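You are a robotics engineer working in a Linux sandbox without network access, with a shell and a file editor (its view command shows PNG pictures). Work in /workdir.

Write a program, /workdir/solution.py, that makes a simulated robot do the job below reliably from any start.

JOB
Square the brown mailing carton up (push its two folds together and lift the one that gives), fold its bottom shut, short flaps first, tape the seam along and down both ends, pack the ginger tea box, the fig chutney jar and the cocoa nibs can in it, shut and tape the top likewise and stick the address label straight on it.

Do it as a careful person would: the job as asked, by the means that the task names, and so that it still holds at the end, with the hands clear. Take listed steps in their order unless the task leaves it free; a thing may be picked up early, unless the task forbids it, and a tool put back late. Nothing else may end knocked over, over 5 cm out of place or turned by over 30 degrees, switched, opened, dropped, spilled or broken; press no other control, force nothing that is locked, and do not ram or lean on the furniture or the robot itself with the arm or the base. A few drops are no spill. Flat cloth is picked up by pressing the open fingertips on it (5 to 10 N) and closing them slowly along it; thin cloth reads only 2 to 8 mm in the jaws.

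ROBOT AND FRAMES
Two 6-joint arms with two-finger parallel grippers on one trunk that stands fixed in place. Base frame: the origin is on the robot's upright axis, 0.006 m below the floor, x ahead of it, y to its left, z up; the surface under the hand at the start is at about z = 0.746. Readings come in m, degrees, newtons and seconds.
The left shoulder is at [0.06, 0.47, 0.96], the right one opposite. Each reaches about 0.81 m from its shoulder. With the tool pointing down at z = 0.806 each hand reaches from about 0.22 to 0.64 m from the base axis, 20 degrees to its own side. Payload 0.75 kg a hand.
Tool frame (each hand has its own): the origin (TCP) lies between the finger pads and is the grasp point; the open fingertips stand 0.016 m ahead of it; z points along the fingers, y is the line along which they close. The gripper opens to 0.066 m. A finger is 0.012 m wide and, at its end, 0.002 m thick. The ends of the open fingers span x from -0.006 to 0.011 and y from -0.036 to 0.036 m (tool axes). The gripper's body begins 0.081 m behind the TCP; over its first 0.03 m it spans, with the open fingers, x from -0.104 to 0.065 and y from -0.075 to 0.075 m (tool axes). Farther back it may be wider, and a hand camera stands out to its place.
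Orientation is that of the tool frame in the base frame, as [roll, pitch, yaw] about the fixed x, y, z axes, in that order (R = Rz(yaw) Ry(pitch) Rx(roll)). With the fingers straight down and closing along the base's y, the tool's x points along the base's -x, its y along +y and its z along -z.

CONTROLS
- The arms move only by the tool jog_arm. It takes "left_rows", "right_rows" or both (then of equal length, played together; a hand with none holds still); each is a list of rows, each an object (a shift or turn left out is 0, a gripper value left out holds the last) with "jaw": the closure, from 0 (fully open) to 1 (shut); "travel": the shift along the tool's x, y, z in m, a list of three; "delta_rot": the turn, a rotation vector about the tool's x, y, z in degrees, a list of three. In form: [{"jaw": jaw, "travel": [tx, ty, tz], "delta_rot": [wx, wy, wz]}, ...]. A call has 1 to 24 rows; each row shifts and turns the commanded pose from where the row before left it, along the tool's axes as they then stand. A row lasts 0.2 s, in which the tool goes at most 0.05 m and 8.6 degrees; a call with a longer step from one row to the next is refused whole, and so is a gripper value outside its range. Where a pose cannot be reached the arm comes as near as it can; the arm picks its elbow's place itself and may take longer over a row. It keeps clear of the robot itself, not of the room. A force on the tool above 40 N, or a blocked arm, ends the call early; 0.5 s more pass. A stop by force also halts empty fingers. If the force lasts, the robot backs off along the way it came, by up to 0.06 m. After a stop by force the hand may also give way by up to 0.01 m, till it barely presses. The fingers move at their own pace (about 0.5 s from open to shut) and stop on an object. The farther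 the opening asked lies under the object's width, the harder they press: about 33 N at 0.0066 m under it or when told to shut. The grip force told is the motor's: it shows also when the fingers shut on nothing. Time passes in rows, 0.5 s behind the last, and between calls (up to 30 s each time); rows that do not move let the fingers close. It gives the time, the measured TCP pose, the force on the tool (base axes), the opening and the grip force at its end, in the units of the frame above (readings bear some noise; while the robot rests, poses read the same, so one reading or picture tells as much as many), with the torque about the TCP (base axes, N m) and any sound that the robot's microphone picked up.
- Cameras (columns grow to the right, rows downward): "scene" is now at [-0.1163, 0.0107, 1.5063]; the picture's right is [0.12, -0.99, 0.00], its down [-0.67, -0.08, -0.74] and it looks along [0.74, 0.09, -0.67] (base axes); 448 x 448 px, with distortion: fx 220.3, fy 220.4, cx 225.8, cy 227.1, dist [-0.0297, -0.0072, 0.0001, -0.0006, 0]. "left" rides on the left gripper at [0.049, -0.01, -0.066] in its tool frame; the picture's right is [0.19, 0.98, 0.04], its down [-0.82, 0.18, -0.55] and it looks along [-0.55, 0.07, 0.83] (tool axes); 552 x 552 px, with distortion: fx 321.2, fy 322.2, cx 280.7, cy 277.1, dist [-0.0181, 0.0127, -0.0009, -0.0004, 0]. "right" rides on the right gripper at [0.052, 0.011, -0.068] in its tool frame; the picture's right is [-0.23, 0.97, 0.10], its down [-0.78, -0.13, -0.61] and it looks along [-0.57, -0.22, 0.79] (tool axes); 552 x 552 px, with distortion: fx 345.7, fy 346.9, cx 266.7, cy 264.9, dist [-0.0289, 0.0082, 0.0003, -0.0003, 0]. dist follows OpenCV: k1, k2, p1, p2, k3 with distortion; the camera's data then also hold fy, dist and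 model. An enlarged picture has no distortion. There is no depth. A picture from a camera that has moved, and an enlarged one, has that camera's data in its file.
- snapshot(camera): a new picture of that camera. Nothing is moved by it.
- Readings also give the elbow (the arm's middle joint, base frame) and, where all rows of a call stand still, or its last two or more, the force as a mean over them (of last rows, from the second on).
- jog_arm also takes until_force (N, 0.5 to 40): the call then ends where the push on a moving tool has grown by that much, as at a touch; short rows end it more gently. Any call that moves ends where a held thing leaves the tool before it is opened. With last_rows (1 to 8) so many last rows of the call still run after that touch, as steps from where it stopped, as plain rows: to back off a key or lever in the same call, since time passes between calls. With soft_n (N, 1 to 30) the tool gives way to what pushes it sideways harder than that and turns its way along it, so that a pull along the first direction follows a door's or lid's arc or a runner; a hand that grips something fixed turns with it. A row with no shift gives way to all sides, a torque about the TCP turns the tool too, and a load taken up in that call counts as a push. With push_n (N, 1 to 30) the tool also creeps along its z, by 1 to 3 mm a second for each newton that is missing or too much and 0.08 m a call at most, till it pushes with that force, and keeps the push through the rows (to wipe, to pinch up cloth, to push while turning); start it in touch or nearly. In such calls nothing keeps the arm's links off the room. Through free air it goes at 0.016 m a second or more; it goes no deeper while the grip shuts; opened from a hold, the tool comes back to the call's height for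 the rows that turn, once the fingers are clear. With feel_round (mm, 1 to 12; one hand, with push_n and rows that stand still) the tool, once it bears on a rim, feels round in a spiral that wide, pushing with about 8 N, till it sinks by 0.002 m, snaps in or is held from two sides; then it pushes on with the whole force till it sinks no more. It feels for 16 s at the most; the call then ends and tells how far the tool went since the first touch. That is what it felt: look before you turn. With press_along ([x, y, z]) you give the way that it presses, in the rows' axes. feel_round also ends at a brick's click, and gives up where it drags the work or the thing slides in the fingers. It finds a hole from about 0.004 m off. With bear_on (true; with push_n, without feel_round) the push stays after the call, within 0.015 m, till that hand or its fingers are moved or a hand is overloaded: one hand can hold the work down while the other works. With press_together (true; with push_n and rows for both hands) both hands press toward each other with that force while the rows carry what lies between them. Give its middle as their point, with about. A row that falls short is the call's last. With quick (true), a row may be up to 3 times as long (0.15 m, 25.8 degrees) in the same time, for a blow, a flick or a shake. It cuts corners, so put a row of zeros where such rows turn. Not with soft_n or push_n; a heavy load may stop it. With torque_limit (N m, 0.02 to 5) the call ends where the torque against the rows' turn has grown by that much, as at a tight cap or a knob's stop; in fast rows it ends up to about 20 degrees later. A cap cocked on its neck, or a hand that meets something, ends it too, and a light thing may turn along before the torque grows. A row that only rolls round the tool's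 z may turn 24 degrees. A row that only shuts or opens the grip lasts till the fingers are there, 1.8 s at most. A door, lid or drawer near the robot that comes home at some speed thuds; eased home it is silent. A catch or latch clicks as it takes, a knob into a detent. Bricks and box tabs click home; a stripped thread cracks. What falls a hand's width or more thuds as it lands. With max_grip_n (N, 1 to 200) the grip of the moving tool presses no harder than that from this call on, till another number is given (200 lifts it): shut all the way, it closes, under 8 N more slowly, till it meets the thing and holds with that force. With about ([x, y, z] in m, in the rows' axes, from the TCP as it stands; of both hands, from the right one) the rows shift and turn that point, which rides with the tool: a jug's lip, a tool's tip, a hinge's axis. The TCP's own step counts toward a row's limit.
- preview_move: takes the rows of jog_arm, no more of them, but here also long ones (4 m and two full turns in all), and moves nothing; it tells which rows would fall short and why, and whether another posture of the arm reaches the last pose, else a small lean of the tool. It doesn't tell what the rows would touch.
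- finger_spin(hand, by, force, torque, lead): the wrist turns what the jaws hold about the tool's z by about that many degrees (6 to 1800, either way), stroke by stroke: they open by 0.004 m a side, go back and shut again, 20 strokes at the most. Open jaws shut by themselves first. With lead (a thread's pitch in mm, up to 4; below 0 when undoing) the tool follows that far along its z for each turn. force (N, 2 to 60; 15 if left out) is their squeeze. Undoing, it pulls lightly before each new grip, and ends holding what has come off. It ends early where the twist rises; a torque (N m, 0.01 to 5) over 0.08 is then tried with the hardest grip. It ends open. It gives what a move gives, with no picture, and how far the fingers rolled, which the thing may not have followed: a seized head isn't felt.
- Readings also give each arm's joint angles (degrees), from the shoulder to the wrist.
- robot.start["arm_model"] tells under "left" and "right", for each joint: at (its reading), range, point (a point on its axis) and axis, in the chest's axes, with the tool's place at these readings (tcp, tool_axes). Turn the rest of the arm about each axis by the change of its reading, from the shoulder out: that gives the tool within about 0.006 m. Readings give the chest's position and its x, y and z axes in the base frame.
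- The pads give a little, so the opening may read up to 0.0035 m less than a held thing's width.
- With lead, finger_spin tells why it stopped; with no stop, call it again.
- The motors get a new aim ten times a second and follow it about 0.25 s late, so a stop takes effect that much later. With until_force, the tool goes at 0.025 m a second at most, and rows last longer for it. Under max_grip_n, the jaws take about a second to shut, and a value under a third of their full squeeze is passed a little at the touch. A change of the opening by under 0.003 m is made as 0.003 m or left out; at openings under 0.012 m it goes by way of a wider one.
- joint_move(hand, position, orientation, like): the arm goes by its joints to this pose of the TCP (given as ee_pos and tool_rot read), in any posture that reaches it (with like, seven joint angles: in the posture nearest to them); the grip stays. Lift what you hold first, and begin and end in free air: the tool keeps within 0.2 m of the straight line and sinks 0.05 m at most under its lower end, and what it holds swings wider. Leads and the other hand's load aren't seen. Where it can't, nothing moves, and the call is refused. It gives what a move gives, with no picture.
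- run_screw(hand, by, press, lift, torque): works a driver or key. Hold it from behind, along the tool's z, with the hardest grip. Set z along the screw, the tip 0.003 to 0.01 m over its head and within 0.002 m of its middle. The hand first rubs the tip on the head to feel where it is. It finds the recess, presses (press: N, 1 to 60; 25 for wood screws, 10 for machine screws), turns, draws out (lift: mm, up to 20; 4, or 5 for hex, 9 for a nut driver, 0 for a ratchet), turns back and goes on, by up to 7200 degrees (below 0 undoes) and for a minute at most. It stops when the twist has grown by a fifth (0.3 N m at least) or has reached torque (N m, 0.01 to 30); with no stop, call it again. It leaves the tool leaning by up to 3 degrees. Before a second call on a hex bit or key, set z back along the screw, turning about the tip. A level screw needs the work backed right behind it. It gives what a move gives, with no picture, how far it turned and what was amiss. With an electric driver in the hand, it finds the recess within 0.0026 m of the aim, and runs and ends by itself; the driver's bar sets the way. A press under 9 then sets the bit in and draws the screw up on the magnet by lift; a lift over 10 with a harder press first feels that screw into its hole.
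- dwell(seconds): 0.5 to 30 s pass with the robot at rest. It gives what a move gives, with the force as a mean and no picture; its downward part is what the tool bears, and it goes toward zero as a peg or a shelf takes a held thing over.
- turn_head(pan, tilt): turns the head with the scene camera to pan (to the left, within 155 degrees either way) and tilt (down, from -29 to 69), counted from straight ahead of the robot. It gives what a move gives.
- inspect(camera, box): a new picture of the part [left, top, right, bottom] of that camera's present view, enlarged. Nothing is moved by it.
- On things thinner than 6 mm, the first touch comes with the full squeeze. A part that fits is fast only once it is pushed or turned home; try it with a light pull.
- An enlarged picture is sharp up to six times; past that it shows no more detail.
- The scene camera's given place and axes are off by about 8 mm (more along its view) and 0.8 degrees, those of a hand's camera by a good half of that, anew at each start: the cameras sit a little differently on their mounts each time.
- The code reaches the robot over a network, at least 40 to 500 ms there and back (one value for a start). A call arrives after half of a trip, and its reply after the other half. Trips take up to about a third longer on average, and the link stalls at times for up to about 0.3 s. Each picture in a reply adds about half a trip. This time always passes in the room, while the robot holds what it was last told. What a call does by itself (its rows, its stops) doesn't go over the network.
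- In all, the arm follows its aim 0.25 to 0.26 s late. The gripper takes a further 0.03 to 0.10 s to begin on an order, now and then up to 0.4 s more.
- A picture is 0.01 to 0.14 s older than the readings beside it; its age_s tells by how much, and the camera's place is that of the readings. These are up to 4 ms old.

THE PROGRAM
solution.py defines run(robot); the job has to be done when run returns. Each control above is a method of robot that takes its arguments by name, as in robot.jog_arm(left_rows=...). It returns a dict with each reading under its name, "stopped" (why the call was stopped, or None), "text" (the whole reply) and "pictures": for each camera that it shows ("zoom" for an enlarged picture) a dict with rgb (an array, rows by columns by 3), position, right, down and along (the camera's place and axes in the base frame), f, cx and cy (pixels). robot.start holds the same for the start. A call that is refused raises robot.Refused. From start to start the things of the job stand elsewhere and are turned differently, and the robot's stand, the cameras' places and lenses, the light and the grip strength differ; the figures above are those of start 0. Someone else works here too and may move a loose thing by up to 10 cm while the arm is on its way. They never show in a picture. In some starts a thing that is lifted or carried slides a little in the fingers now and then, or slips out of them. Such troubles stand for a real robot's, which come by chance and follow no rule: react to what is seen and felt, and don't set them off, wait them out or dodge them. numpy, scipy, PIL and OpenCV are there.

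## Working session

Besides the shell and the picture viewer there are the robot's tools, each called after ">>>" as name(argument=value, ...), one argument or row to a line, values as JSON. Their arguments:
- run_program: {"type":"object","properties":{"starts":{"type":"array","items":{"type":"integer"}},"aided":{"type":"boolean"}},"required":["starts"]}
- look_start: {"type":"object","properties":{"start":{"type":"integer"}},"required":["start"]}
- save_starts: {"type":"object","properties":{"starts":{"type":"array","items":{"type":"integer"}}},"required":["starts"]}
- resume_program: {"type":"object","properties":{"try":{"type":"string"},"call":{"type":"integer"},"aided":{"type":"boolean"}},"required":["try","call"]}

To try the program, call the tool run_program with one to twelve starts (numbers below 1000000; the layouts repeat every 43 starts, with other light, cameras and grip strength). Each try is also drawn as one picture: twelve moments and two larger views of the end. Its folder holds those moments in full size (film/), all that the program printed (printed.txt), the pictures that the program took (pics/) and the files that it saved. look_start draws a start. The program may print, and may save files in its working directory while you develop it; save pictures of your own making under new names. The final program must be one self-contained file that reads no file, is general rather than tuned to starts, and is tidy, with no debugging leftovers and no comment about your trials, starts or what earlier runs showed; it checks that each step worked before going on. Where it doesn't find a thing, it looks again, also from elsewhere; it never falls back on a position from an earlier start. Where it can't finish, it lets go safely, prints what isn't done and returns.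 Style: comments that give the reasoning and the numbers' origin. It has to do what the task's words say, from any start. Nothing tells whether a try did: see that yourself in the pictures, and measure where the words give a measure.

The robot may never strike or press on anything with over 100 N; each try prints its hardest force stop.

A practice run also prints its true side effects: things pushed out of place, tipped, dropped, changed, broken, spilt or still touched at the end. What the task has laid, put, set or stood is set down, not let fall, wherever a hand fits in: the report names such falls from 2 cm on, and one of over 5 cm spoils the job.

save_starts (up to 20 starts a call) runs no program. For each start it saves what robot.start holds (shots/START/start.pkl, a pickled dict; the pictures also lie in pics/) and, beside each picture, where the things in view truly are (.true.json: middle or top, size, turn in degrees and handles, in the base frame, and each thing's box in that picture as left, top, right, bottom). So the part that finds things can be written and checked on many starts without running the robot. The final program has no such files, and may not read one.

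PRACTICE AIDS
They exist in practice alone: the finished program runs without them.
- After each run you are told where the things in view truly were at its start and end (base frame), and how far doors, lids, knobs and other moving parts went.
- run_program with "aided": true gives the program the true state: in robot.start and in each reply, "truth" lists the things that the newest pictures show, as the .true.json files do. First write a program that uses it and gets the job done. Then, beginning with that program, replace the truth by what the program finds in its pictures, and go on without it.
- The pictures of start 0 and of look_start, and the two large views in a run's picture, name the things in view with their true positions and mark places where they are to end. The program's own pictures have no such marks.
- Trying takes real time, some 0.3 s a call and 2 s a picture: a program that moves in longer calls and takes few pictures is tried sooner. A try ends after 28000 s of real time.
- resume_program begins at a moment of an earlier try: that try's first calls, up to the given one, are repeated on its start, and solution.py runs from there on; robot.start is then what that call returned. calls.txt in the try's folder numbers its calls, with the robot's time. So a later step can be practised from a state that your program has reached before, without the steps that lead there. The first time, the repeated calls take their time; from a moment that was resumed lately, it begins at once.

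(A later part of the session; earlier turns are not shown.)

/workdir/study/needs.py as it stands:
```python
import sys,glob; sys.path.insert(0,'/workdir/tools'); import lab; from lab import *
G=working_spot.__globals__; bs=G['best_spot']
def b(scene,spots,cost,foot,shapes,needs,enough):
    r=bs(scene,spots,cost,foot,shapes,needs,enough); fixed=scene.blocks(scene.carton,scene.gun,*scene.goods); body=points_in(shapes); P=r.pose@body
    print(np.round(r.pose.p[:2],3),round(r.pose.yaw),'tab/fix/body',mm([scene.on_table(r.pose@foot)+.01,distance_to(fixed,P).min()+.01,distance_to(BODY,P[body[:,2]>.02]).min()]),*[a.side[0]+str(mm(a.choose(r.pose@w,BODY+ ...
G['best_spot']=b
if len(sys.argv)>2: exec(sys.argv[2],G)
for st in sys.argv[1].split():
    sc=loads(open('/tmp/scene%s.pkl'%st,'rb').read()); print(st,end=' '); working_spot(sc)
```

```bash
cd /workdir && cut -c1-130 runs/080_start5/log.txt | grep -v "enter"; export OMP_NUM_THREADS=1; python3 study/needs.py "2 43 44 91" > /tmp/a & python3 study/needs.py "92 51 9"; wait; cat /tmp/a
```

```text
== 2 stand it up n=140 t=389
142 l[-163  -13  158] box [-1  0] 0 0 lw=90 
144 l[-146   -1  187] box [-1  0] 0 0 lw=90 
146 r[159  91 223] box [-1  0] 0 0 lw=90 
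148 r[203 182 251] box [-1  0] 0 0 lw=90 
150 r[352 194 226] box [-1  0] 0 0 lw=90 
152 r[401  71 116] box [-1  0] 0 0 lw=90 
154 r[297 -18  68] box [-1  0] 0 0 lw=90 
156 r[201 -29 100] box [-1  0] 0 0 lw=90 
158 r[156 -13 151] box [-1  0] 0 0 lw=90 
160 r[144  -1 188] box [-1  0] 0 0 lw=90 
162 l[-136   -2   97] r[134   1  99] box [-1  0] 0 0 lw=90 
164 l[-114   -5  101] r[115  -1 100] box [-3  1] 0 0 lw=88 
166 l[-115   -4  174] r[114   0 179] box [-6  1] 0 3 lw=81 
168 l[-127   -2  178] r[102   8 178] box [-18  -5] 1 30 lw=81 
170 l[-140    3  184] r[ 89  14 178] box [-30 -10] 2 60 lw=81 
172 l[-153    9  186] r[ 76  21 177] box [-43  -8] 4 90 lw=81 
174 l[-154   11  144] r[ 76  20 134] box [-45  -8] 3 90 lw=81 
176 l[-174    9  123] r[ 95  22 120] box [-44  -8] 3 90 lw=81 
178 l[-184    8  213] r[106  23 210] box [-44  -8] 3 90 lw=81 
  179 look standing_carton q0.85 (0.330 -0.224 -79) moved [-5  6] skew=82.4 left=-0.396 right=-1.99 near=5.14 far=-3.1
        true tilt 90 yaw -79.0 mid [ 0.334 -0.224  0.865] bbf=0 btf=0 bw=99 fbf=0 lbf=-0 ltf=-0 lw=81 rbf=-0 rtf=-0 rw=81
== 3 fold the bottom shut n=179 t=432
  180 look standing_carton q0.83 (0.331 -0.225 -79) moved [ 1 -1] skew=82.6 near=1.28 far=-5.87
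        true tilt 90 yaw -79.0 mid [ 0.334 -0.224  0.865] bbf=0 btf=0 bw=99 fbf=0 lbf=-0 ltf=-0 lw=81 rbf=-0 rtf=-0 rw=81
182 l[-192  -49  193] box [-44  -8] 3 90 lw=81 
184 l[-221  -54  162] box [-44  -8] 3 90 lw=81 
186 l[-227   -4  179] box [-44  -8] 3 90 lw=81 
188 l[-197    1  237] box [-44  -8] 3 90 lw=81 
190 r[111   1 215] box [-44  -8] 3 90 lw=81 
192 r[105 -13 219] box [-44  -8] 3 90 lw=81 
194 r[109 -12 241] box [-44  -8] 3 90 lw=81 
196 r[115   3 278] box [-44  -8] 3 90 lw=81 
198 r[ 53  33 274] box [-44  -8] 3 90 lw=81 
200 l[-179    2  197] r[ 33  31 235] box [-48 -16] 8 90 lw=81 rbf=3 
202 l[-156    5  191] r[  6  33 227] box [-43 -18] 9 90 lbf=27 lw=82 rbf=30 
204 l[-140    7  178] r[-18  32 206] box [-41 -17] 10 90 bbf=-6 fbf=-3 lbf=50 lw=84 rbf=60 
206 l[-137    8  158] r[-32  30 180] box [-43 -15] 10 90 bbf=-4 lbf=80 lw=87 rbf=86 
Traceback (most recent call last):
  File "solution.py", line 2121, in run
    print('== %d %s n=%d t=%.0f' % (k, name, robot.n, robot.t)); job.persist(lambda: traced(step), TRIES)
                                                                 ~~~~~~~~~~~^^^^^^^^^^^^^^^^^^^^^^^^^^^^^
  File "solution.py", line 1567, in persist
    return step()
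  File "solution.py", line 2121, in <lambda>
    print('== %d %s n=%d t=%.0f' % (k, name, robot.n, robot.t)); job.persist(lambda: traced(step), TRIES)
                                                                                     ~~~~~~^^^^^^
  File "solution.py", line 2117, in traced
    try: step()
         ~~~~^^
  File "solution.py", line 1804, in fold
    self.fold_three(before.pose, before.rim)
    ~~~~~~~~~~~~~~~^^^^^^^^^^^^^^^^^^^^^^^^^
  File "solution.py", line 1781, in fold_three
    rig.go(right, *frame @ [wedging(rim, -.001, (-2, 0, -1.5)), wedging(rim, .016, -2.5 * Z)], step=.004)
                            ^^^^^^^
NameError: name 'wedging' is not defined. Did you mean: 'sweeping'?

92 [ 0.365 -0.185] -72 tab/fix/body [65 20 58] r5 l20 l20 l20 r20 l20 r20 r20 l8 l20 l20 r20 l20 r20 l13 r20 l20 r20 r20 r20 r13 l13
51 [ 0.365 -0.215] -76 tab/fix/body [20 72 64] r14 l20 l20 l20 r20 l14 r20 r20 l10 l20 l20 r20 l20 r20 l20 r20 l20 r20 r20 r20 r15 l15
9 [ 0.35  -0.215] -76 tab/fix/body [ 14 160  49] r15 l20 l20 l20 r20 l20 r20 r20 l20 l20 l20 r20 l20 r20 l17 r20 l20 r20 r20 r20 r19 l14
2 [ 0.35 -0.23] -76 tab/fix/body [56 71 49] r20 l20 l20 l20 r20 l9 r20 r20 l6 l20 l20 r20 l20 r20 l16 r20 l20 r20 r20 r20 r17 l12
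43 [ 0.395 -0.2  ] -72 tab/fix/body [  8 158  88] r12 l20 l20 l20 r20 l15 r20 r14 l17 l20 l20 r20 l20 r20 l20 r20 l20 r20 r20 r20 r5 l12
44 [ 0.335 -0.23 ] -80 tab/fix/body [32 85 40] r19 l14 l20 l20 r20 l7 r20 r18 l7 l20 l20 r20 l20 r20 l13 r20 l20 r20 r20 r20 r20 l19
91 [ 0.335 -0.23 ] -80 tab/fix/body [45 61 40] r14 l13 l20 l20 r20 l6 r20 r18 l6 l20 l20 r20 l20 r20 l12 r20 l20 r20 r20 r20 r20 l19
```

```bash
cd /workdir && wc -l src/*.py && cat src/7_ways.py
```

```text
  143 src/1_geometry.py
  322 src/2_arms.py
  167 src/3_pictures.py
  193 src/4_things.py
  118 src/5_calibration.py
  176 src/6_scene.py
  259 src/7_ways.py
  148 src/8_plan.py
  416 src/9_job.py
 1942 total
# ------------------------------------------------------------ the hands' poses for each step
# In the carton's frame unless said otherwise. A pair of poses or ways is [left, right].

OUTSIDE = END + CARD


def touching(point, R, part=TIP, push=ZERO):
    """The hand's pose with `part` of it at `point`."""
    return Pose(point - R @ part, R, np.asarray(push, float))


def above(pose, height):
    return pose.shifted(Z * height)


def raising(angle, force=0, gap=0):
    """Both hands at the carton's two folds, with its short walls raised to `angle`.

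    The left fold has the long wall under it: there steep fingers are a stop, borne down on the
    table so that they cannot ride over it, and later lean back from the wall that comes up. The
    right fold, with the short wall under it, is the one that gives; it is pushed along that wall.
    """
    along, force = vec(cos(angle), 0, sin(angle)), force * ramp(angle, (10, 30, 102, 120), (1, .4, .35, 0))
    tilt = ramp(angle, (45, 85), (25, 53))
    # Past 125 degrees the right hand only sinks, and the carton slides under it.
    fold = vec(END + WIDTH * max(0, cos(125) - cos(angle)), 0, CARD) + (WIDTH + gap) * along
    return [touching((-END - gap, 0, .012 * sin(tilt)), tool(0, tilt), TOE, force * max(.3, cos(angle)) * (X - Z) - 2 * Z),
            touching(fold, tool(180, ramp(angle, (15, 50, 70), (46, 30, 20))), TOE,
                     -force * along - Z * (2 + force / 3) * (angle <= FLAT))]


def opening():
    """The main poses of each hand in squaring up; the left one's last two take it away."""
    left, right = zip(raising(FLAT, gap=.01), *map(raising, (10, 45, 70, 102.5)))
    return [[above(left[0], .08), *left, left[-1].shifted((-.03, 0, .02)), left[-1].shifted((-.06, 0, .12))],
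            [above(right[0], .08), *right, raising(134)[1]]]


def rolling(start, end, angle):
    """Each hand's ways to carry the carton between them, as in a lathe, and roll it by `angle`
    about the x axis of the frames `start` and `end`. The shut right fingertips are only a pivot;
    the open left ones turn it. Fingertips slide on the walls when over 15 degrees off square."""
    def way(side, R, turning):
        def hand(axis, share, gap=0, load=0):
            return axis @ touching(side * (OUTSIDE + gap) * X, turn('x', turning * (share - .5)) @ R, TOE,
                                   (0 if gap else -side * CLASP, 0, load))

        return [hand(above(start, .09), 0, .03), hand(start, 0, .02), hand(start, 0),
                *[hand(axis, share, load=1.5) for axis, share in zip(high[0].toward(high[1], shares), shares)],
                hand(end, 1), hand(end, 1, .02), hand(above(end, .09), 1, .03)]

    # The flaps' corners swing 0.147 m out from the carton's middle.
    high = [Pose((*axis.p[:2], max(start.p[2], end.p[2]) + .055), axis.R) for axis in (start, end)]
    shares = np.linspace(0, 1, 7)
    return [[way(-1, turn('x', middle) @ tool(0, 80), angle) for middle in (0, -25, 25, -45, 45)],
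            [way(1, turn('x', middle) @ tool(180, 78), 0) for middle in (0, -30, 30)]]


# The push between the hands, and where the axis of each roll passes through the carton before and
# after it: from lying onto its top flaps, from there onto its side again, and on onto its bottom.
CLASP = 8
HIGH_AXIS, FAR_AXIS = Pose((0, 0, SIDE + .028)), Pose((0, .026, TUBE))
STAND_UP, LAY_DOWN = (HIGH_AXIS, FAR_AXIS, -90), (FAR_AXIS, HIGH_AXIS, 90)
SET_UPRIGHT = Pose((0, .018, SIDE + .002)), Pose((0, 0, WALL / 2 + .021)), 90
ON_ITS_SIDE = Pose((0, -.025, 0))

# While folding, the left hand leans in from the left with its jaws one above the other, and the
# right one comes from above with its jaws along x; the bulky sides point away from the robot.
FOLDERS = [tool(yaw, tilt, -90) for yaw, tilt in ((0, 48), (0, 57), (-15, 55), (0, 40))]
WEDGE, BACKING_JAWS = tool(90, 0), .048


def on_flap(crease, inward, angle, radii, off):
    """A point `off` outside a flap that is folded by `angle`, and the flap's outward normal."""
    normal = Z * sin(angle) - inward * cos(angle)
    return crease + (Z * cos(angle) + inward * sin(angle)) * ramp(angle, (0, 45, 90), radii) + normal * off, normal


def short_flap(rim, side, R, angle, gap=0):
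    """One fingertip of the open left (-1) or right (1) hand on the short flap of its side."""
    y, radii = (.02, (.05, .046, .04)) if side < 0 else (.038, (.06, .062, .066))
    point, normal = on_flap((side * END, y, rim), -side * X, angle, radii, CARD + gap)
    return touching(point, R, TIP - Y * WIDE / 2, -normal * (0 if gap else 1.8))


def long_flap(rim, side, R, angle, gap=0):
    """The shut left fingertips on the near (-1) or the far (1) long flap."""
    point, normal = on_flap((-.055, side * SIDE, rim + CARD), -side * Y, angle,
                            (.057, .055, .05), CARD + gap + ramp(angle, (0, 25), (.006, 0)))
    corner = min(normal @ R @ vec(x, y, 0) for x in (-.006, .006) for y in (-.002, .002))
    return touching(point - normal * corner, R, push=-normal * (0 if gap else 4))


def backing(rim, angle, gap=0):
    """One right fingertip on the near flap. The other ends up 0.02 m lower, before the near wall,
    and backs that wall once the jaws have closed to BACKING_JAWS."""
    point, normal = on_flap((-.025, -SIDE, rim + CARD), Y, angle, [.052] * 3, CARD + .002 + gap)
    return touching(point, turn('x', 20) @ tool(0, -12), TOE + Y * WIDE / 2, -normal * (0 if gap else 4))


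def sweeping(flap, *which, start=-3, count=19):
    """From above, down behind a flap that stands at the angle `start`, and over with it."""
    behind = flap(*which, start, .014)
    return [above(behind, .04), behind, *[flap(*which, angle) for angle in np.linspace(start, 90, count)]]


def closing(flap, *which):
    """The same for a long flap that has been folded, and has sprung back by about half."""
    return sweeping(flap, *which, start=35, count=7)


def folding(rim):
    """In their main poses, the ways of the left hand and of the right one for the short flaps and
    the near one, and then of each for the far flap."""
    sweep = functools.partial(sweeping, count=3)
    return [[sweep(short_flap, rim, -1, R) + sweep(long_flap, rim, -1, R) for R in FOLDERS],
            [sweep(short_flap, rim, 1, WEDGE)],
            [sweep(long_flap, rim, 1, R) for R in FOLDERS], [closing(backing, rim)]]


def holding(point, start, force, angles):
    """Ways for the left hand to come down on a point of the carton's top."""
    return [[touching(point + off, tool(*hand), HEEL, -Z * push) for off, push in ((start, 0), (.012 * Z, 0), (ZERO, force))]
            for hand in angles]


def straddling(rim):
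    """An open fingertip on each long flap, leaning away from the tape gun."""
    return holding(vec(-.06, 0, rim + 2 * CARD), Z * .09, 12, ((0, 60), (-15, 60), (0, 48), (-25, 55), (15, 60)))


def cornering(rim):
    """Shut fingertips on the far edge, beside the tape gun's path. The nearer they are to the
    middle, the less the carton swivels about them."""
    return [holding(vec(x, .061, rim + 2 * CARD), (-.015, 0, .04), 15, [(-31, 66, -61)])[0]
            for x in (-.045, -.06, -.075, -.09)]


def gun_grasp(lean):
    """The hand on the gun's handle, in the gun's frame, leaning back from the roll of tape."""
    return Pose(HANDLE, tool(0, lean))


# The hand leans back as far as the robot's body lets it. When lifted, the gun sags in the fingers
# till its handle meets the hand, at a lean of 36 degrees.
LEANS = 30, 15, 0, -10, -20
SAG = 36
SAGGED = gun_grasp(SAG).shifted((-.006, 0, -.004))
GUN_BALLS = np.array([(x, HANDLE[1], -.004, .022) for x in (-.14, -.11, -.08)] + [
    (*ROLL + .025 * heading(angle), .034) for angle in range(0, 360, 60)] + [(.11, -.03, 0, .03), (*ROLLER, .028)])


def gun_ways():
    """In its frame, ways down to where the gun lies. It turns about its nose there, by as much as it sags."""
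    def hand(lean, share):
        lifted = max(lean, 0)
        gun = nose @ Pose(R=turn('y', share * (SAG - lifted))) @ nose.inverse()
        return Pose(gun @ HANDLE, gun_grasp(lean + share * (lifted - lean)).R)

    nose = Pose((ROLLER[0], 0, -GUN_HALF))
    return [[above(hand(lean, 1), .06), *[hand(lean, share) for share in np.linspace(1, 0, 4)]] for lean in LEANS]


def carried(balls, grasp):
    return np.column_stack([grasp.inverse() @ balls[:, :3], balls[:, 3]])


def taping(rim, grasp, flattest=42):
    """The gun's runs, by name. Each entry gives the roller's x and height over the top, the
    handle's slope (90 is upright, less leans ahead and stretches the arm) and the push along x and z."""
    wall, top = OUTSIDE + ROLLER_RADIUS - .003, ROLLER_RADIUS - .003
    seam = [(x, top, ramp(x, (-.1, .03, .1), (58, 76, 80)), -1, -3) for x in np.linspace(.07, -.105, 6)]
    # The roller may trail by 20 mm, as arm and fingers give. So it goes well past each edge before
    # it turns, or it would be jammed against the face that it is leaving.
    runs = {'near': [(wall + .04, .03, 74, 0, 0)],
            'right end': [(wall + .025, -.058, 80, 0, 0), (wall, -.058, 80, -3, 0), (wall, -.042, 80, -3, 0)],
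            'right edge': [(wall, -.002, 80, -3, 2), (wall, top + .007, 80, -2, 1), (END - .005, top, 80, -1, -3)],
            'right seam': seam[:2], 'left seam': seam[2:],
            'left edge': [(-OUTSIDE, top, 56, -1, -3), (-wall - .02, top + .003, 53, 0, 0), (-wall - .02, -.016, 47, 0, 0)],
            'left wall': [(-wall, -.019, 44, 2.7, 0), (-wall + .002, -.028, 43, 2.7, 0)],
            'left end': [(-wall + .002, -.052, 42, 2.7, 0)],
            # The blade meets the card at a slope of about 60.
            'cut': [(-wall + .002, -.054, 64, 3, 0)],
            'away': [(-wall - .04, -.052, 60, 0, 0), (-wall - .04, .05, 70, 0, 0), (.1, .05, 76, 0, 0)]}

    def hand(x, z, slope, along, up):
        # The push on the left wall twists the gun by 4 degrees and takes it 6 mm off the seam.
        aside = along > 0
        return touching((x, .006 * aside, rim + 2 * CARD + z),
                        turn('z', -4 * aside) @ turn('y', max(slope, flattest)) @ turn('x', 90) @ grasp.R,
                        grasp.inverse() @ ROLLER, (along, 0, up))

    return {name: [hand(*entry) for entry in run] for name, run in runs.items()}


# How far the fingertips reach over the label's edge, and how wide they open for that.
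LABEL_GRIP, LABEL_JAWS = .014, .03
LABEL_BALLS = np.array([(0, 0, .055, .04), (0, 0, .09, .04)])
# As on the leaflet: lengthwise on the top, towards one long side.
LABEL_PLACE = Pose((0, -.02, UPRIGHT + 2 * CARD))
# How the hand may hold it: the jaws one above the other, and the fingers along it or at an angle.
PINCHES = [turn('x', angle) @ turn('z', spin) for angle in (0, 15, -15, 30, 40) for spin in (-90, 90)]


def peeling(pinch):
    """In the feeder's frame: ways to the label's free edge, and away with it."""
    return [[touching((0, LABEL_EDGE + y, FEEDER_TOP + z), tool(90, tilt) @ pinch) for y, z in (
        (-.025, .05), (-.012, .004), (LABEL_GRIP, 0), (-.01, .015), (-.03, .04), (-.04, .1))] for tilt in (70, 60)]


def labelling(pinch):
    """The label droops so that its free end hangs 0.055 m under the fingertips and 0.083 m ahead.
    That end is put down first; then the hand sinks in an arc about it."""
    return LABEL_PLACE @ [touching((LABEL_LENGTH / 2 - back, 0, z), tool(0, tilt) @ pinch) for back, z, tilt in (
        (.083, .11, 70), (.083, .055, 70), (.094, .03, 67), (.099, .007, 64), (.135, .025, 64), (.17, .08, 64))]


def dabbing(x, height=0):
    """Both right fingertips on the label, side by side across it."""
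    return LABEL_PLACE @ touching((x, 0, height), tool(180, 15), TOE, ZERO if height else -6 * Z)


# Where each article stands in the carton, the hand's tilt, and how far off the middle and how deep
# under the top it grips. The hand is as wide as the carton, so it enters slantwise; this keeps it
# 5 mm or more from the flaps and the goods. The lowest article is where the right flap dips in.
# The jar is held by its lid, as fingertips slip off its sloping shoulder.
PACKING = {'ginger tea box': SimpleNamespace(x=.031, y=.021, yaw=77, tilt=26, along=.012, depth=.012),
           'cocoa nibs can': SimpleNamespace(x=-.044, y=.023, yaw=127, tilt=19, along=0, depth=.012),
           'fig chutney jar': SimpleNamespace(x=-.029, y=-.041, yaw=-102, tilt=22, along=0, depth=.002)}


def goods_grasps(thing, tilt, along=0):
    """In the article's frame: the jaws across its width. Close by the robot's plate the hand may
    also have to lean sideways; the jaws then tip the box into line."""
    grasps = [Pose(Z * (thing.seen.height - PACKING[thing.name].depth) + heading(yaw) * along, tool(yaw, tilt))
              for yaw in range(0, 360, 180 if thing.turned else 30)]
    return grasps + [Pose(grasp.p, turn('x', lean) @ grasp.R) for lean in (10, -10, 20, -20) for grasp in grasps if thing.turned]


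def as_held(thing, grasp):
    """The grasp once the article is lifted, with its frame turned so that the hand points along x."""
    if thing.turned:
        grasp = Pose(grasp.p, turn('x', -atan2(grasp.R[1, 2], -grasp.R[2, 2])) @ grasp.R)
    return Pose(R=turn('z', atan2(grasp.R[0, 1], grasp.R[1, 1]))) @ grasp


def packing_grasps(thing):
    return goods_grasps(thing, PACKING[thing.name].tilt, PACKING[thing.name].along)


def descents(grasps):
    return [[above(grasp @ Pose(-.05 * Z), .06), above(grasp, .06), grasp] for grasp in grasps]


def packing(name, grasp):
    """Past the flaps' edges in the middle of the opening, and then aside and down to its place."""
    place = PACKING[name]
    return [standing((place.x * share, place.y * share, z), place.yaw) @ grasp
            for share, z in ((.3, .205), (.3, .16), (1, .115), (1, 2 * CARD))]
```

```bash
cd /workdir && cat src/9_job.py
```

```text
# ----------------------------------------------------------------------------------- the job

class Job:
    """The steps. Each checks what it has done, and can be begun again after a Trouble."""

    def __init__(self, robot):
        self.rig = Rig(robot)
        self.scene = Scene(self.rig)
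        self.left, self.right = self.rig.arms
        self.work = None        # the spot where the carton is to stand
        self.squeeze = 12       # the force on its folds
        self.gun_home = None    # where the tape gun belongs
        self.grasp = SAGGED     # the hand's pose in the gun's frame
        self.way_back = None    # down to where the thing in the hand came from

    def stages(self):
        return [('find the things', self.scene.survey),
                ('square the carton up', self.square_up), ('stand it up', self.stand_up),
                ('fold the bottom shut', self.fold), ('tape the bottom', self.tape),
                ('lay the carton down', self.lay_down), ('set it upright', self.set_upright),
                *[(f'pack the {name}', self.pack) for name in PACKING],
                ('fold the top shut', self.fold), ('tape the top', self.tape), ('stick the label on', self.label)]

    def persist(self, step, tries=3):
        for _ in range(tries - 1):
            try:
                return step()
            except Trouble as trouble:
                print(f'Trying again, as {trouble}.')
                self.let_go()
        return step()

    def let_go(self):
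        """Backs the hands off, puts what they hold back where it came from, and parks them."""
        for arm in self.rig.arms[::-1]:
            with contextlib.suppress(Trouble):
                self.rig.go(arm, arm.pose, above(arm.pose @ Pose(-.02 * Z), .04), step=.01)
                self.rig.anchor(arm)
        for arm in self.rig.arms:
            with contextlib.suppress(Trouble):
                if len(arm.load) and arm.width > .003:
                    self.put_down(arm, *self.way_back)
                arm.hold()
                self.scene.park(arm)

    def enter(self, arm, ways, width=None, touched=(), enough=AMPLE):
        """Chooses one of the ways, which may touch the things `touched`, and goes to its start."""
        choice = arm.choose(ways, BODY + self.scene.blocks(*touched), enough=enough, width=width)
        if choice.margin < -.004:
            raise Trouble(f'the {arm.side} hand has no room or no reach for its way')
        self.scene.travel(arm, choice.path[0], width)
        return choice.way

    def enter_carton(self, arm, ways, width=None, enough=AMPLE):
        return self.enter(arm, self.scene.carton.pose @ ways, width, [self.scene.carton], enough)

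    def hover(self, arm, thing, ways):
        """Goes to the start of one of the ways (in a thing's frame) and has another look, as someone
        may have moved the thing meanwhile. Gives the way that it has chosen."""
        for _ in range(4):
            planned = thing.pose
            way = self.enter(arm, planned @ ways, WIDE, [thing], .01)
            self.scene.find(thing, arm)
            if apart(planned, thing.pose) < .015:
                return planned.inverse() @ way
        raise Trouble(f'the {thing.name} does not stay in one place')

    def pick(self, arm, good, grasps):
        way = self.hover(arm, good, descents(grasps))
        grasp, way, half = as_held(good, way[-1]), good.pose @ way, good.blocks()[0][1]
        self.rig.go(arm, *way[1:], step=.012)
        self.grip(arm, good, good.seen.width, 12)
        balls = np.array([(x, 0, z, half[1]) for x in (half[1] - half[0], half[0] - half[1]) for z in (.02, .04)])
        arm.hold(carried(balls, grasp), 1)
        self.way_back = good, [way]
        self.rig.go(arm, *way[1::-1], step=.015)
        return grasp

    def grip(self, arm, thing, width, force):
        self.rig.jaws(arm, 0, force)
        if not .7 * width < arm.width < 1.2 * width:
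            self.rig.jaws(arm, WIDE)
            raise Trouble(f'the jaws did not close on the {thing.name}')

    def put_down(self, arm, thing, ways, gap=.03, into=None):
        """Sets what the hand holds down along one of the ways, with a light push so that it does
        not fall, opens by `gap` and comes back. Gives the hand's pose down there."""
        way = self.enter(arm, ways, touched=[thing, into], enough=.008)
        self.rig.go(arm, *way[1:-1], way[-1].shifted(ZERO, -Z * (1 + arm.weight)), step=.009)
        if arm.width < .01:
            raise Trouble(f'the {thing.name} has slipped out of the hand')
        self.rig.jaws(arm, arm.width + gap)
        arm.hold()
        self.rig.go(arm, above(way[-1], .02), *[pose for pose in way[::-1] if pose.p[2] > way[-1].p[2] + .05], step=.015)
        return way[-1]

    def bring(self, good, places):
        """Sets an article down at the first of `places` that a hand can take it to."""
        def ways(grasp):
            return [place @ descents([grasp])[0] for place in places]

        blocks, plans = BODY + self.scene.blocks(good), []
        for arm, tilt in itertools.product(self.rig.arms, (0, 18, 32)):
            grasps = goods_grasps(good, tilt)
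            pick = arm.choose(good.pose @ descents(grasps), blocks, width=WIDE, enough=.01)
            if pick.margin > 0:
                options = ways(as_held(good, good.pose.inverse() @ pick.way[-1]))
                put = arm.choose(options, blocks, enough=.008, width=WIDE)
                plans.append((min(pick.margin, put.margin, .008) - 1e-5 * options.index(put.way), arm, grasps))
        if not plans:
            raise Trouble(f'no hand can take the {good.name}')
        _, arm, grasps = max(plans, key=lambda plan: plan[0])
        self.scene.park(self.rig.other(arm))
        grasp = self.pick(arm, good, grasps)
        good.seen.pose = self.put_down(arm, good, ways(grasp)) @ grasp.inverse()
        self.scene.find(good, arm)

    def clear(self, balls):
        """Moves the loose things that are among the balls."""
        scene = self.scene
        if in_way(scene.gun, balls):
            place = place_for_gun(scene, balls)
            self.take_gun()
            self.lay_gun(place)
        carton = [block(self.work.pose, (-END, -SIDE, 0), (END, SIDE, UPRIGHT + FLAP))]
        for good in sorted(scene.goods, key=lambda good: -good.pose.p[1]):
            if in_way(good, balls):
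                self.bring(good, places_for(scene, good, balls, carton))

    def drag(self, goal):
        """Slides the flat carton, with a hand near each fold. If the left one does not reach it
        yet, the right one moves it by its middle."""
        scene, here = self.scene, self.scene.carton.pose
        ways = {self.left: dragging(.03 - END, ((0, 20), (20, 35))), self.right: dragging(.17)}
        if self.left.choose(here @ ways[self.left], BODY + scene.blocks(scene.carton), width=0).margin < 0:
            ways = {self.right: dragging(SIDE)}
        width = WIDE * (len(ways) == 1)
        hands = {arm: here.inverse() @ self.enter_carton(arm, options, width)[1] for arm, options in ways.items()}
        if self.unmoved():
            self.rig.trace({arm: [here @ above(pose, .015), here @ pose] for arm, pose in hands.items()}, .012)
            pull = 3 * unit(goal.p - here.p) - 6 * Z
            self.rig.trace({arm: [(spot @ pose).shifted(ZERO, pull) for spot in here.toward(goal, (.1, .4, .7, 1))]
                            + [goal @ pose, goal @ above(pose, .09)] for arm, pose in hands.items()}, .012)
            scene.carton.seen.pose = goal
            scene.find(scene.carton)

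    def unmoved(self):
        """Another look at the carton when the hands have come: someone may have moved it meanwhile."""
        before = self.scene.carton.seen
        if self.scene.spot(self.scene.carton) and apart(before.pose, self.scene.carton.pose) > .012:
            return False
        self.scene.carton.seen = before     # that view was the freer one
        return True

    def make_room(self):
        """Clears the way and slides the flat carton till it can be opened. Ends with the hands
        over its folds, and gives their ways."""
        scene = self.scene
        self.work = self.work or working_spot(scene)
        for _ in range(6):
            spot = opening_spot(scene)
            self.clear(np.vstack([spot.balls, self.work.balls]))
            if spot.pose is not scene.carton.pose:
                self.drag(spot.pose)
                continue
            ways = [self.enter_carton(arm, [way], WIDE) for arm, way in zip(self.rig.arms, opening())]
            if self.unmoved():
                return ways
        raise Trouble('the carton does not come to where it can be opened')

    def expect(self, state):
        """Checks that the carton has come into a new state."""
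        scene = self.scene
        if not scene.spot(state):
            if scene.spot(scene.carton):
                raise Trouble('the carton has stayed as it was')
            scene.carton = state
            scene.find(state)
        scene.carton = state

    def lying(self, pose, near):
        return Thing('carton', lying_carton, lying_room, pose, 20, skew=(70, 105), near=(near, near))

    def standing(self, pose, rim, **folds):
        folds = folds or dict.fromkeys(('left', 'right', 'near', 'far'), (-15, 15))
        return Thing('carton', standing_carton, standing_room, pose, 20, rim=(rim, rim), skew=(72, 102), **folds)

    def square_up(self):
        rig, scene = self.rig, self.scene
        ways, force = self.make_room(), self.squeeze
        self.squeeze += 4
        frame = scene.carton.pose
        rig.both(frame @ [raising(FLAT, gap=.008)], step=.01)
        frame = frame @ Pose(X * .004)
        rig.both(frame @ [raising(FLAT, 3), raising(FLAT, force)], step=.003)
        rig.both(frame @ [raising(angle, force) for angle in (3, 4, 5, 6, 8, 10)]
                 + frame @ [raising(angle, 12) for angle in np.linspace(12.5, 102.5, 37)])
        rig.go(self.left, *ways[0][-2:])
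        rig.go(self.right, *[frame @ raising(angle, 12)[1] for angle in np.linspace(105, 134, 12)])
        rig.call('dwell', seconds=4)
        back = [frame @ raising(angle)[1].shifted(X * WIDTH * (cos(125) - cos(134))) for angle in range(125, 80, -5)]
        rig.go(self.right, *back, back[-1].shifted(frame.R @ (.05, 0, .06)))
        self.expect(self.lying(frame @ Pose(X * .015), -TUBE))

    def roll(self, roll, result):
        """Takes the carton between the hands, rolls it over and sets it down as the Thing `result`."""
        rig, scene = self.rig, self.scene
        before, after, angle = roll
        seen = scene.carton.seen
        lean = X * cos(seen.skew) * (before.p[2] if scene.carton.model is lying_carton else before.p[1])
        ways = rolling(seen.pose @ before.shifted(lean), result.pose @ after, angle)
        pairs = [*zip(*[self.enter(*choice, [scene.carton]) for choice in zip(rig.arms, ways, (WIDE, 0))])]
        rig.both(pairs[1:2])
        rig.both(pairs[2:3], step=.005)
        rig.both(pairs[3:-3], step=.015)
        rig.both(pairs[-3:-1], step=.007)
        rig.both(pairs[-1:])
        self.expect(result)

    def stand_up(self):
        self.roll(STAND_UP, self.standing(self.work.pose, BOTTOM_UP))

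    def lay_down(self):
        self.roll(LAY_DOWN, self.lying(self.work.pose @ ON_ITS_SIDE, -WALL / 2))

    def set_upright(self):
        self.roll(SET_UPRIGHT, self.standing(self.work.pose, UPRIGHT))

    def see_flaps(self):
        scene = self.scene
        scene.carton = self.standing(scene.carton.pose, scene.carton.seen.rim, near=(-15, 75), far=(-15, 60))
        scene.find(scene.carton)
        return scene.carton.seen

    def fold_three(self, frame, rim):
        """Both short flaps at once, so that their pushes cancel. The right hand then wedges them
        down while the left one folds the near flap, which locks them."""
        rig, left, right = self.rig, self.left, self.right
        folder, _ = (frame.R.T @ self.enter_carton(arm, ways, WIDE, .01)[0].R for arm, ways in zip(rig.arms, folding(rim)))
        rig.both(zip(*frame @ [sweeping(short_flap, rim, -1, folder), sweeping(short_flap, rim, 1, WEDGE)]))
        rig.go(right, *frame @ [wedging(rim, -.001, (-2, 0, -1.5)), wedging(rim, .016, -2.5 * Z)], step=.004)
        off = short_flap(rim, -1, folder, 60, .02)
        rig.go(left, *frame @ [short_flap(rim, -1, folder, 80), off], step=.01)
        rig.go(left, *frame @ [off.shifted((-.04, 0, .06)), *sweeping(long_flap, rim, -1, folder)], width=0)
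        rig.jaws(right, .04)
        rig.go(right, *frame @ [wedging(rim, -.095), wedging(rim, -.11).shifted(.06 * X)])
        rig.go(left, *frame @ closing(long_flap, rim, -1, folder)[::-1])

    def fold_far_flap(self, frame, rim):
        """It takes some 5 N, more than friction holds the carton with, so the right hand backs it."""
        rig, left, right = self.rig, self.left, self.right
        far, near = (self.enter_carton(*choice, .01) for choice in zip(rig.arms, folding(rim)[2:], (0, WIDE)))
        flap = long_flap, rim, 1, frame.R.T @ far[0].R
        rig.go(right, *near[1:])
        rig.jaws(right, BACKING_JAWS, 12)
        rig.go(left, *frame @ (sweeping(*flap) + closing(*flap)[::-1]))
        rig.go(left, left.aim.shifted(frame.R @ (-.08, 0, .02)))
        rig.jaws(right, WIDE)
        rig.go(right, *near[::-1], near[0].shifted(frame.R @ (.13, .04, .06)))

    def fold(self):
        before = self.see_flaps()
        if before.near < 30:
            self.fold_three(before.pose, before.rim)
        self.fold_far_flap(before.pose, before.rim)
        # The far flap is seen edge on; it is folded if the carton has not given way instead.
        after = self.see_flaps()
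        if after.near < 30 or apart(before.pose, after.pose) > .025:
            raise Trouble('the carton has slid away from under the fingers')

    def take_gun(self):
        gun, right = self.scene.gun, self.right
        way = self.hover(right, gun, gun_ways())
        way, self.gun_home = gun.pose @ way, self.gun_home or gun.pose
        self.rig.go(right, above(way[-1], .04), way[-1], step=.012)
        # Under the full grip it would stop somewhere short of sagging all the way.
        self.grip(right, gun, .022, 16)
        self.hold_gun(SAGGED)
        self.way_back = gun, gun.pose @ gun_ways()
        self.rig.go(right, *way[-2::-1], step=.012)
        self.rig.jaws(right, 0)

    def lay_gun(self, place):
        self.put_down(self.right, self.scene.gun, place @ gun_ways(), WIDE)
        self.scene.gun.seen.pose = place
        self.scene.find(self.scene.gun, self.right)

    def hold_gun(self, grasp):
        self.grasp = grasp
        self.right.hold(carried(GUN_BALLS, grasp), 3.4, grasp.inverse() @ ROLL, grasp.inverse() @ ROLLER)

    def gauge_gun(self):
        """Measures how the gun sits in the jaws, holding it so that the camera looks across them."""
        scene, right = self.scene, self.right
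        self.enter(right, [[standing((x, y, scene.table + z), yaw) @ Pose(R=turn('y', slope) @ turn('x', 90)) @ self.grasp]
                           for slope, yaw, z, y, x in lattice((112, 100), (-70, -85), (.3, .42), (-.5, -.42), (.4, .45))],
                   touched=[scene.gun])
        outline = Outline(held_gun, right.pose @ self.grasp.inverse() @ IN_JAWS, x=.03, y=.012, yaw=20, flex=6)
        seen = outline.fit([scene.zoom(outline.extent)])
        if seen.quality > .4:
            self.hold_gun(IN_JAWS @ seen.pose.inverse() @ right.pose)

    def roll_tape(self, run, deeper, inward, sound='rip', anew=False):
        """Takes the gun through a run, `deeper` than planned. Tape sticks only where the roller
        bears on it, and is heard every 20 mm or so. If it is not, presses farther `inward`: at the
        run's end, which lays the slack tape too, or all `anew`. Gives how much deeper it had to go."""
        for _ in range(5):
            self.rig.sounds = ''
            self.rig.go(self.right, *self.scene.carton.pose @ Pose(deeper) @ run, step=.005)
            if sound in self.rig.sounds or 'snap' in self.rig.sounds:
                return deeper
            deeper, run = deeper + .0025 * inward, run if anew else run[-1:]
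        raise Trouble('the tape does not stick')

    def lay_strip(self):
        rig, scene, left, right = self.rig, self.scene, self.left, self.right
        frame, rim = scene.carton.pose, scene.carton.seen.rim
        rig.go(left, *self.enter_carton(left, straddling(rim), WIDE)[1:], step=.008)
        options = [taping(rim, self.grasp, flattest) for flattest in (42, 45, 48)]
        ways = [frame @ sum(runs.values(), []) for runs in options]
        runs = options[ways.index(self.enter(right, ways, touched=[scene.carton, scene.gun], enough=.003))]
        deeper = self.roll_tape(runs['right end'], ZERO, -X, anew=True)
        rig.go(right, *frame @ Pose(deeper) @ runs['right edge'], step=.005)
        deeper = ZERO
        for pose in runs['right seam']:
            deeper = self.roll_tape([pose], deeper, -Z)
        # The tape holds the flaps by now, so the left hand can get out of its path.
        rig.go(left, above(left.aim, .04).shifted(frame.R @ (-.04, 0, 0)))
        rig.go(left, *self.enter_carton(left, cornering(rim), 0, .006)[1:], step=.008)
        for pose in runs['left seam']:
            deeper = self.roll_tape([pose], deeper, -Z)
        rig.go(right, *frame @ runs['left edge'], step=.005)
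        deeper = self.roll_tape(runs['left wall'], ZERO, X)
        deeper = self.roll_tape(runs['left end'], deeper, X)
        if not rig.sounds.endswith('snap'):
            self.roll_tape(runs['cut'], deeper, X, 'snap')
        rig.go(right, *frame @ runs['away'], step=.012)
        rig.go(left, above(left.aim, .05))

    def tape(self):
        scene = self.scene
        self.take_gun()
        self.gauge_gun()
        self.lay_strip()
        rim = scene.carton.seen.rim
        scene.carton = Thing('carton', taped_carton, taped_room, scene.carton.pose, 20, rim=(rim, rim), skew=(82, 98))
        self.lay_gun(scene.gun.pose if scene.goods else self.gun_home)
        scene.find(scene.carton)

    def pack(self):
        scene, right = self.scene, self.right
        good = scene.goods[0]
        grasps = packing_grasps(good)
        if right.choose(good.pose @ descents(grasps), BODY + scene.blocks(good), width=WIDE).margin < .002:
            self.bring(good, places_for(scene, good, NOTHING, scene.carton.blocks()))
        scene.park(self.left)
        grasp = self.pick(right, good, grasps)
        self.put_down(right, good, [scene.carton.pose @ packing(good.name, grasp)], .008, scene.carton)
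        scene.goods.remove(good)
        scene.find(scene.carton)

    def take_label(self):
        """Peels the label off and brings it over the carton. Gives the way to lay it."""
        rig, scene, left = self.rig, self.scene, self.left

        def margin(pinch):
            return min(.008, *(left.choose(thing.pose @ ways, BODY + scene.blocks(thing), width=0).margin
                               for thing, ways in ((scene.feeder, peeling(pinch)), (scene.carton, [labelling(pinch)]))))

        scene.park(left)
        scene.find(scene.feeder)
        pinch = max(PINCHES, key=margin)
        way = self.enter(left, scene.feeder.pose @ peeling(pinch), LABEL_JAWS, [scene.feeder], .004)
        rig.go(left, *way[1:3], step=.006)
        rig.jaws(left, 0)
        rig.go(left, *way[3:], step=.005)
        left.hold(LABEL_BALLS)
        way = self.enter_carton(left, [labelling(pinch)])
        if self.label_at(scene.feeder.pose @ standing((0, LABEL_EDGE + LABEL_LENGTH / 2, FEEDER_TOP), 90)).quality > SURE:
            raise Trouble('the label has stayed on the feeder')
        return way

    def label_at(self, frame):
        return self.scene.look(Thing('label', label, None, frame, 20), frame, .03, 20)

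    def label(self):
        rig, scene, left, right = self.rig, self.scene, self.left, self.right
        way, frame = self.take_label(), scene.carton.pose
        self.enter_carton(right, [[dabbing(.11, .09), dabbing(-.05)]], .045)
        rig.go(left, *way[1:4], step=.004)
        rig.go(right, *frame @ [dabbing(.01, .03), dabbing(.01, .01), dabbing(.01)], step=.008)
        rig.go(left, above(way[3], .005), width=.014)
        left.hold()
        rig.go(left, *way[4:], step=.006)
        # Stroking would take the light carton along, so the label is dabbed down.
        rig.go(right, *frame @ [dabbing(x, height) for x in (.01, .03, .048, -.01, -.03, -.048) for height in (.01, 0, .01)],
               step=.008)
        for arm in (right, left):
            scene.park(arm)
        scene.find(scene.carton)
        seen = self.label_at(scene.carton.pose @ LABEL_PLACE)
        if seen.quality < SURE or abs(seen.pose.yaw - scene.carton.pose.yaw) > 6:
            raise Trouble('the label is not to be seen straight on the carton')


def run(robot):
    job = Job(robot)
    stages = job.stages()
    try:
        while stages:
            job.persist(stages[0][1])
            del stages[0]
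        print('The carton is packed, taped and labelled.')
    except Trouble as trouble:
        job.let_go()
        print(f'Stopped, as {trouble}. Not done: {", ".join(name for name, _ in stages)}.')
```

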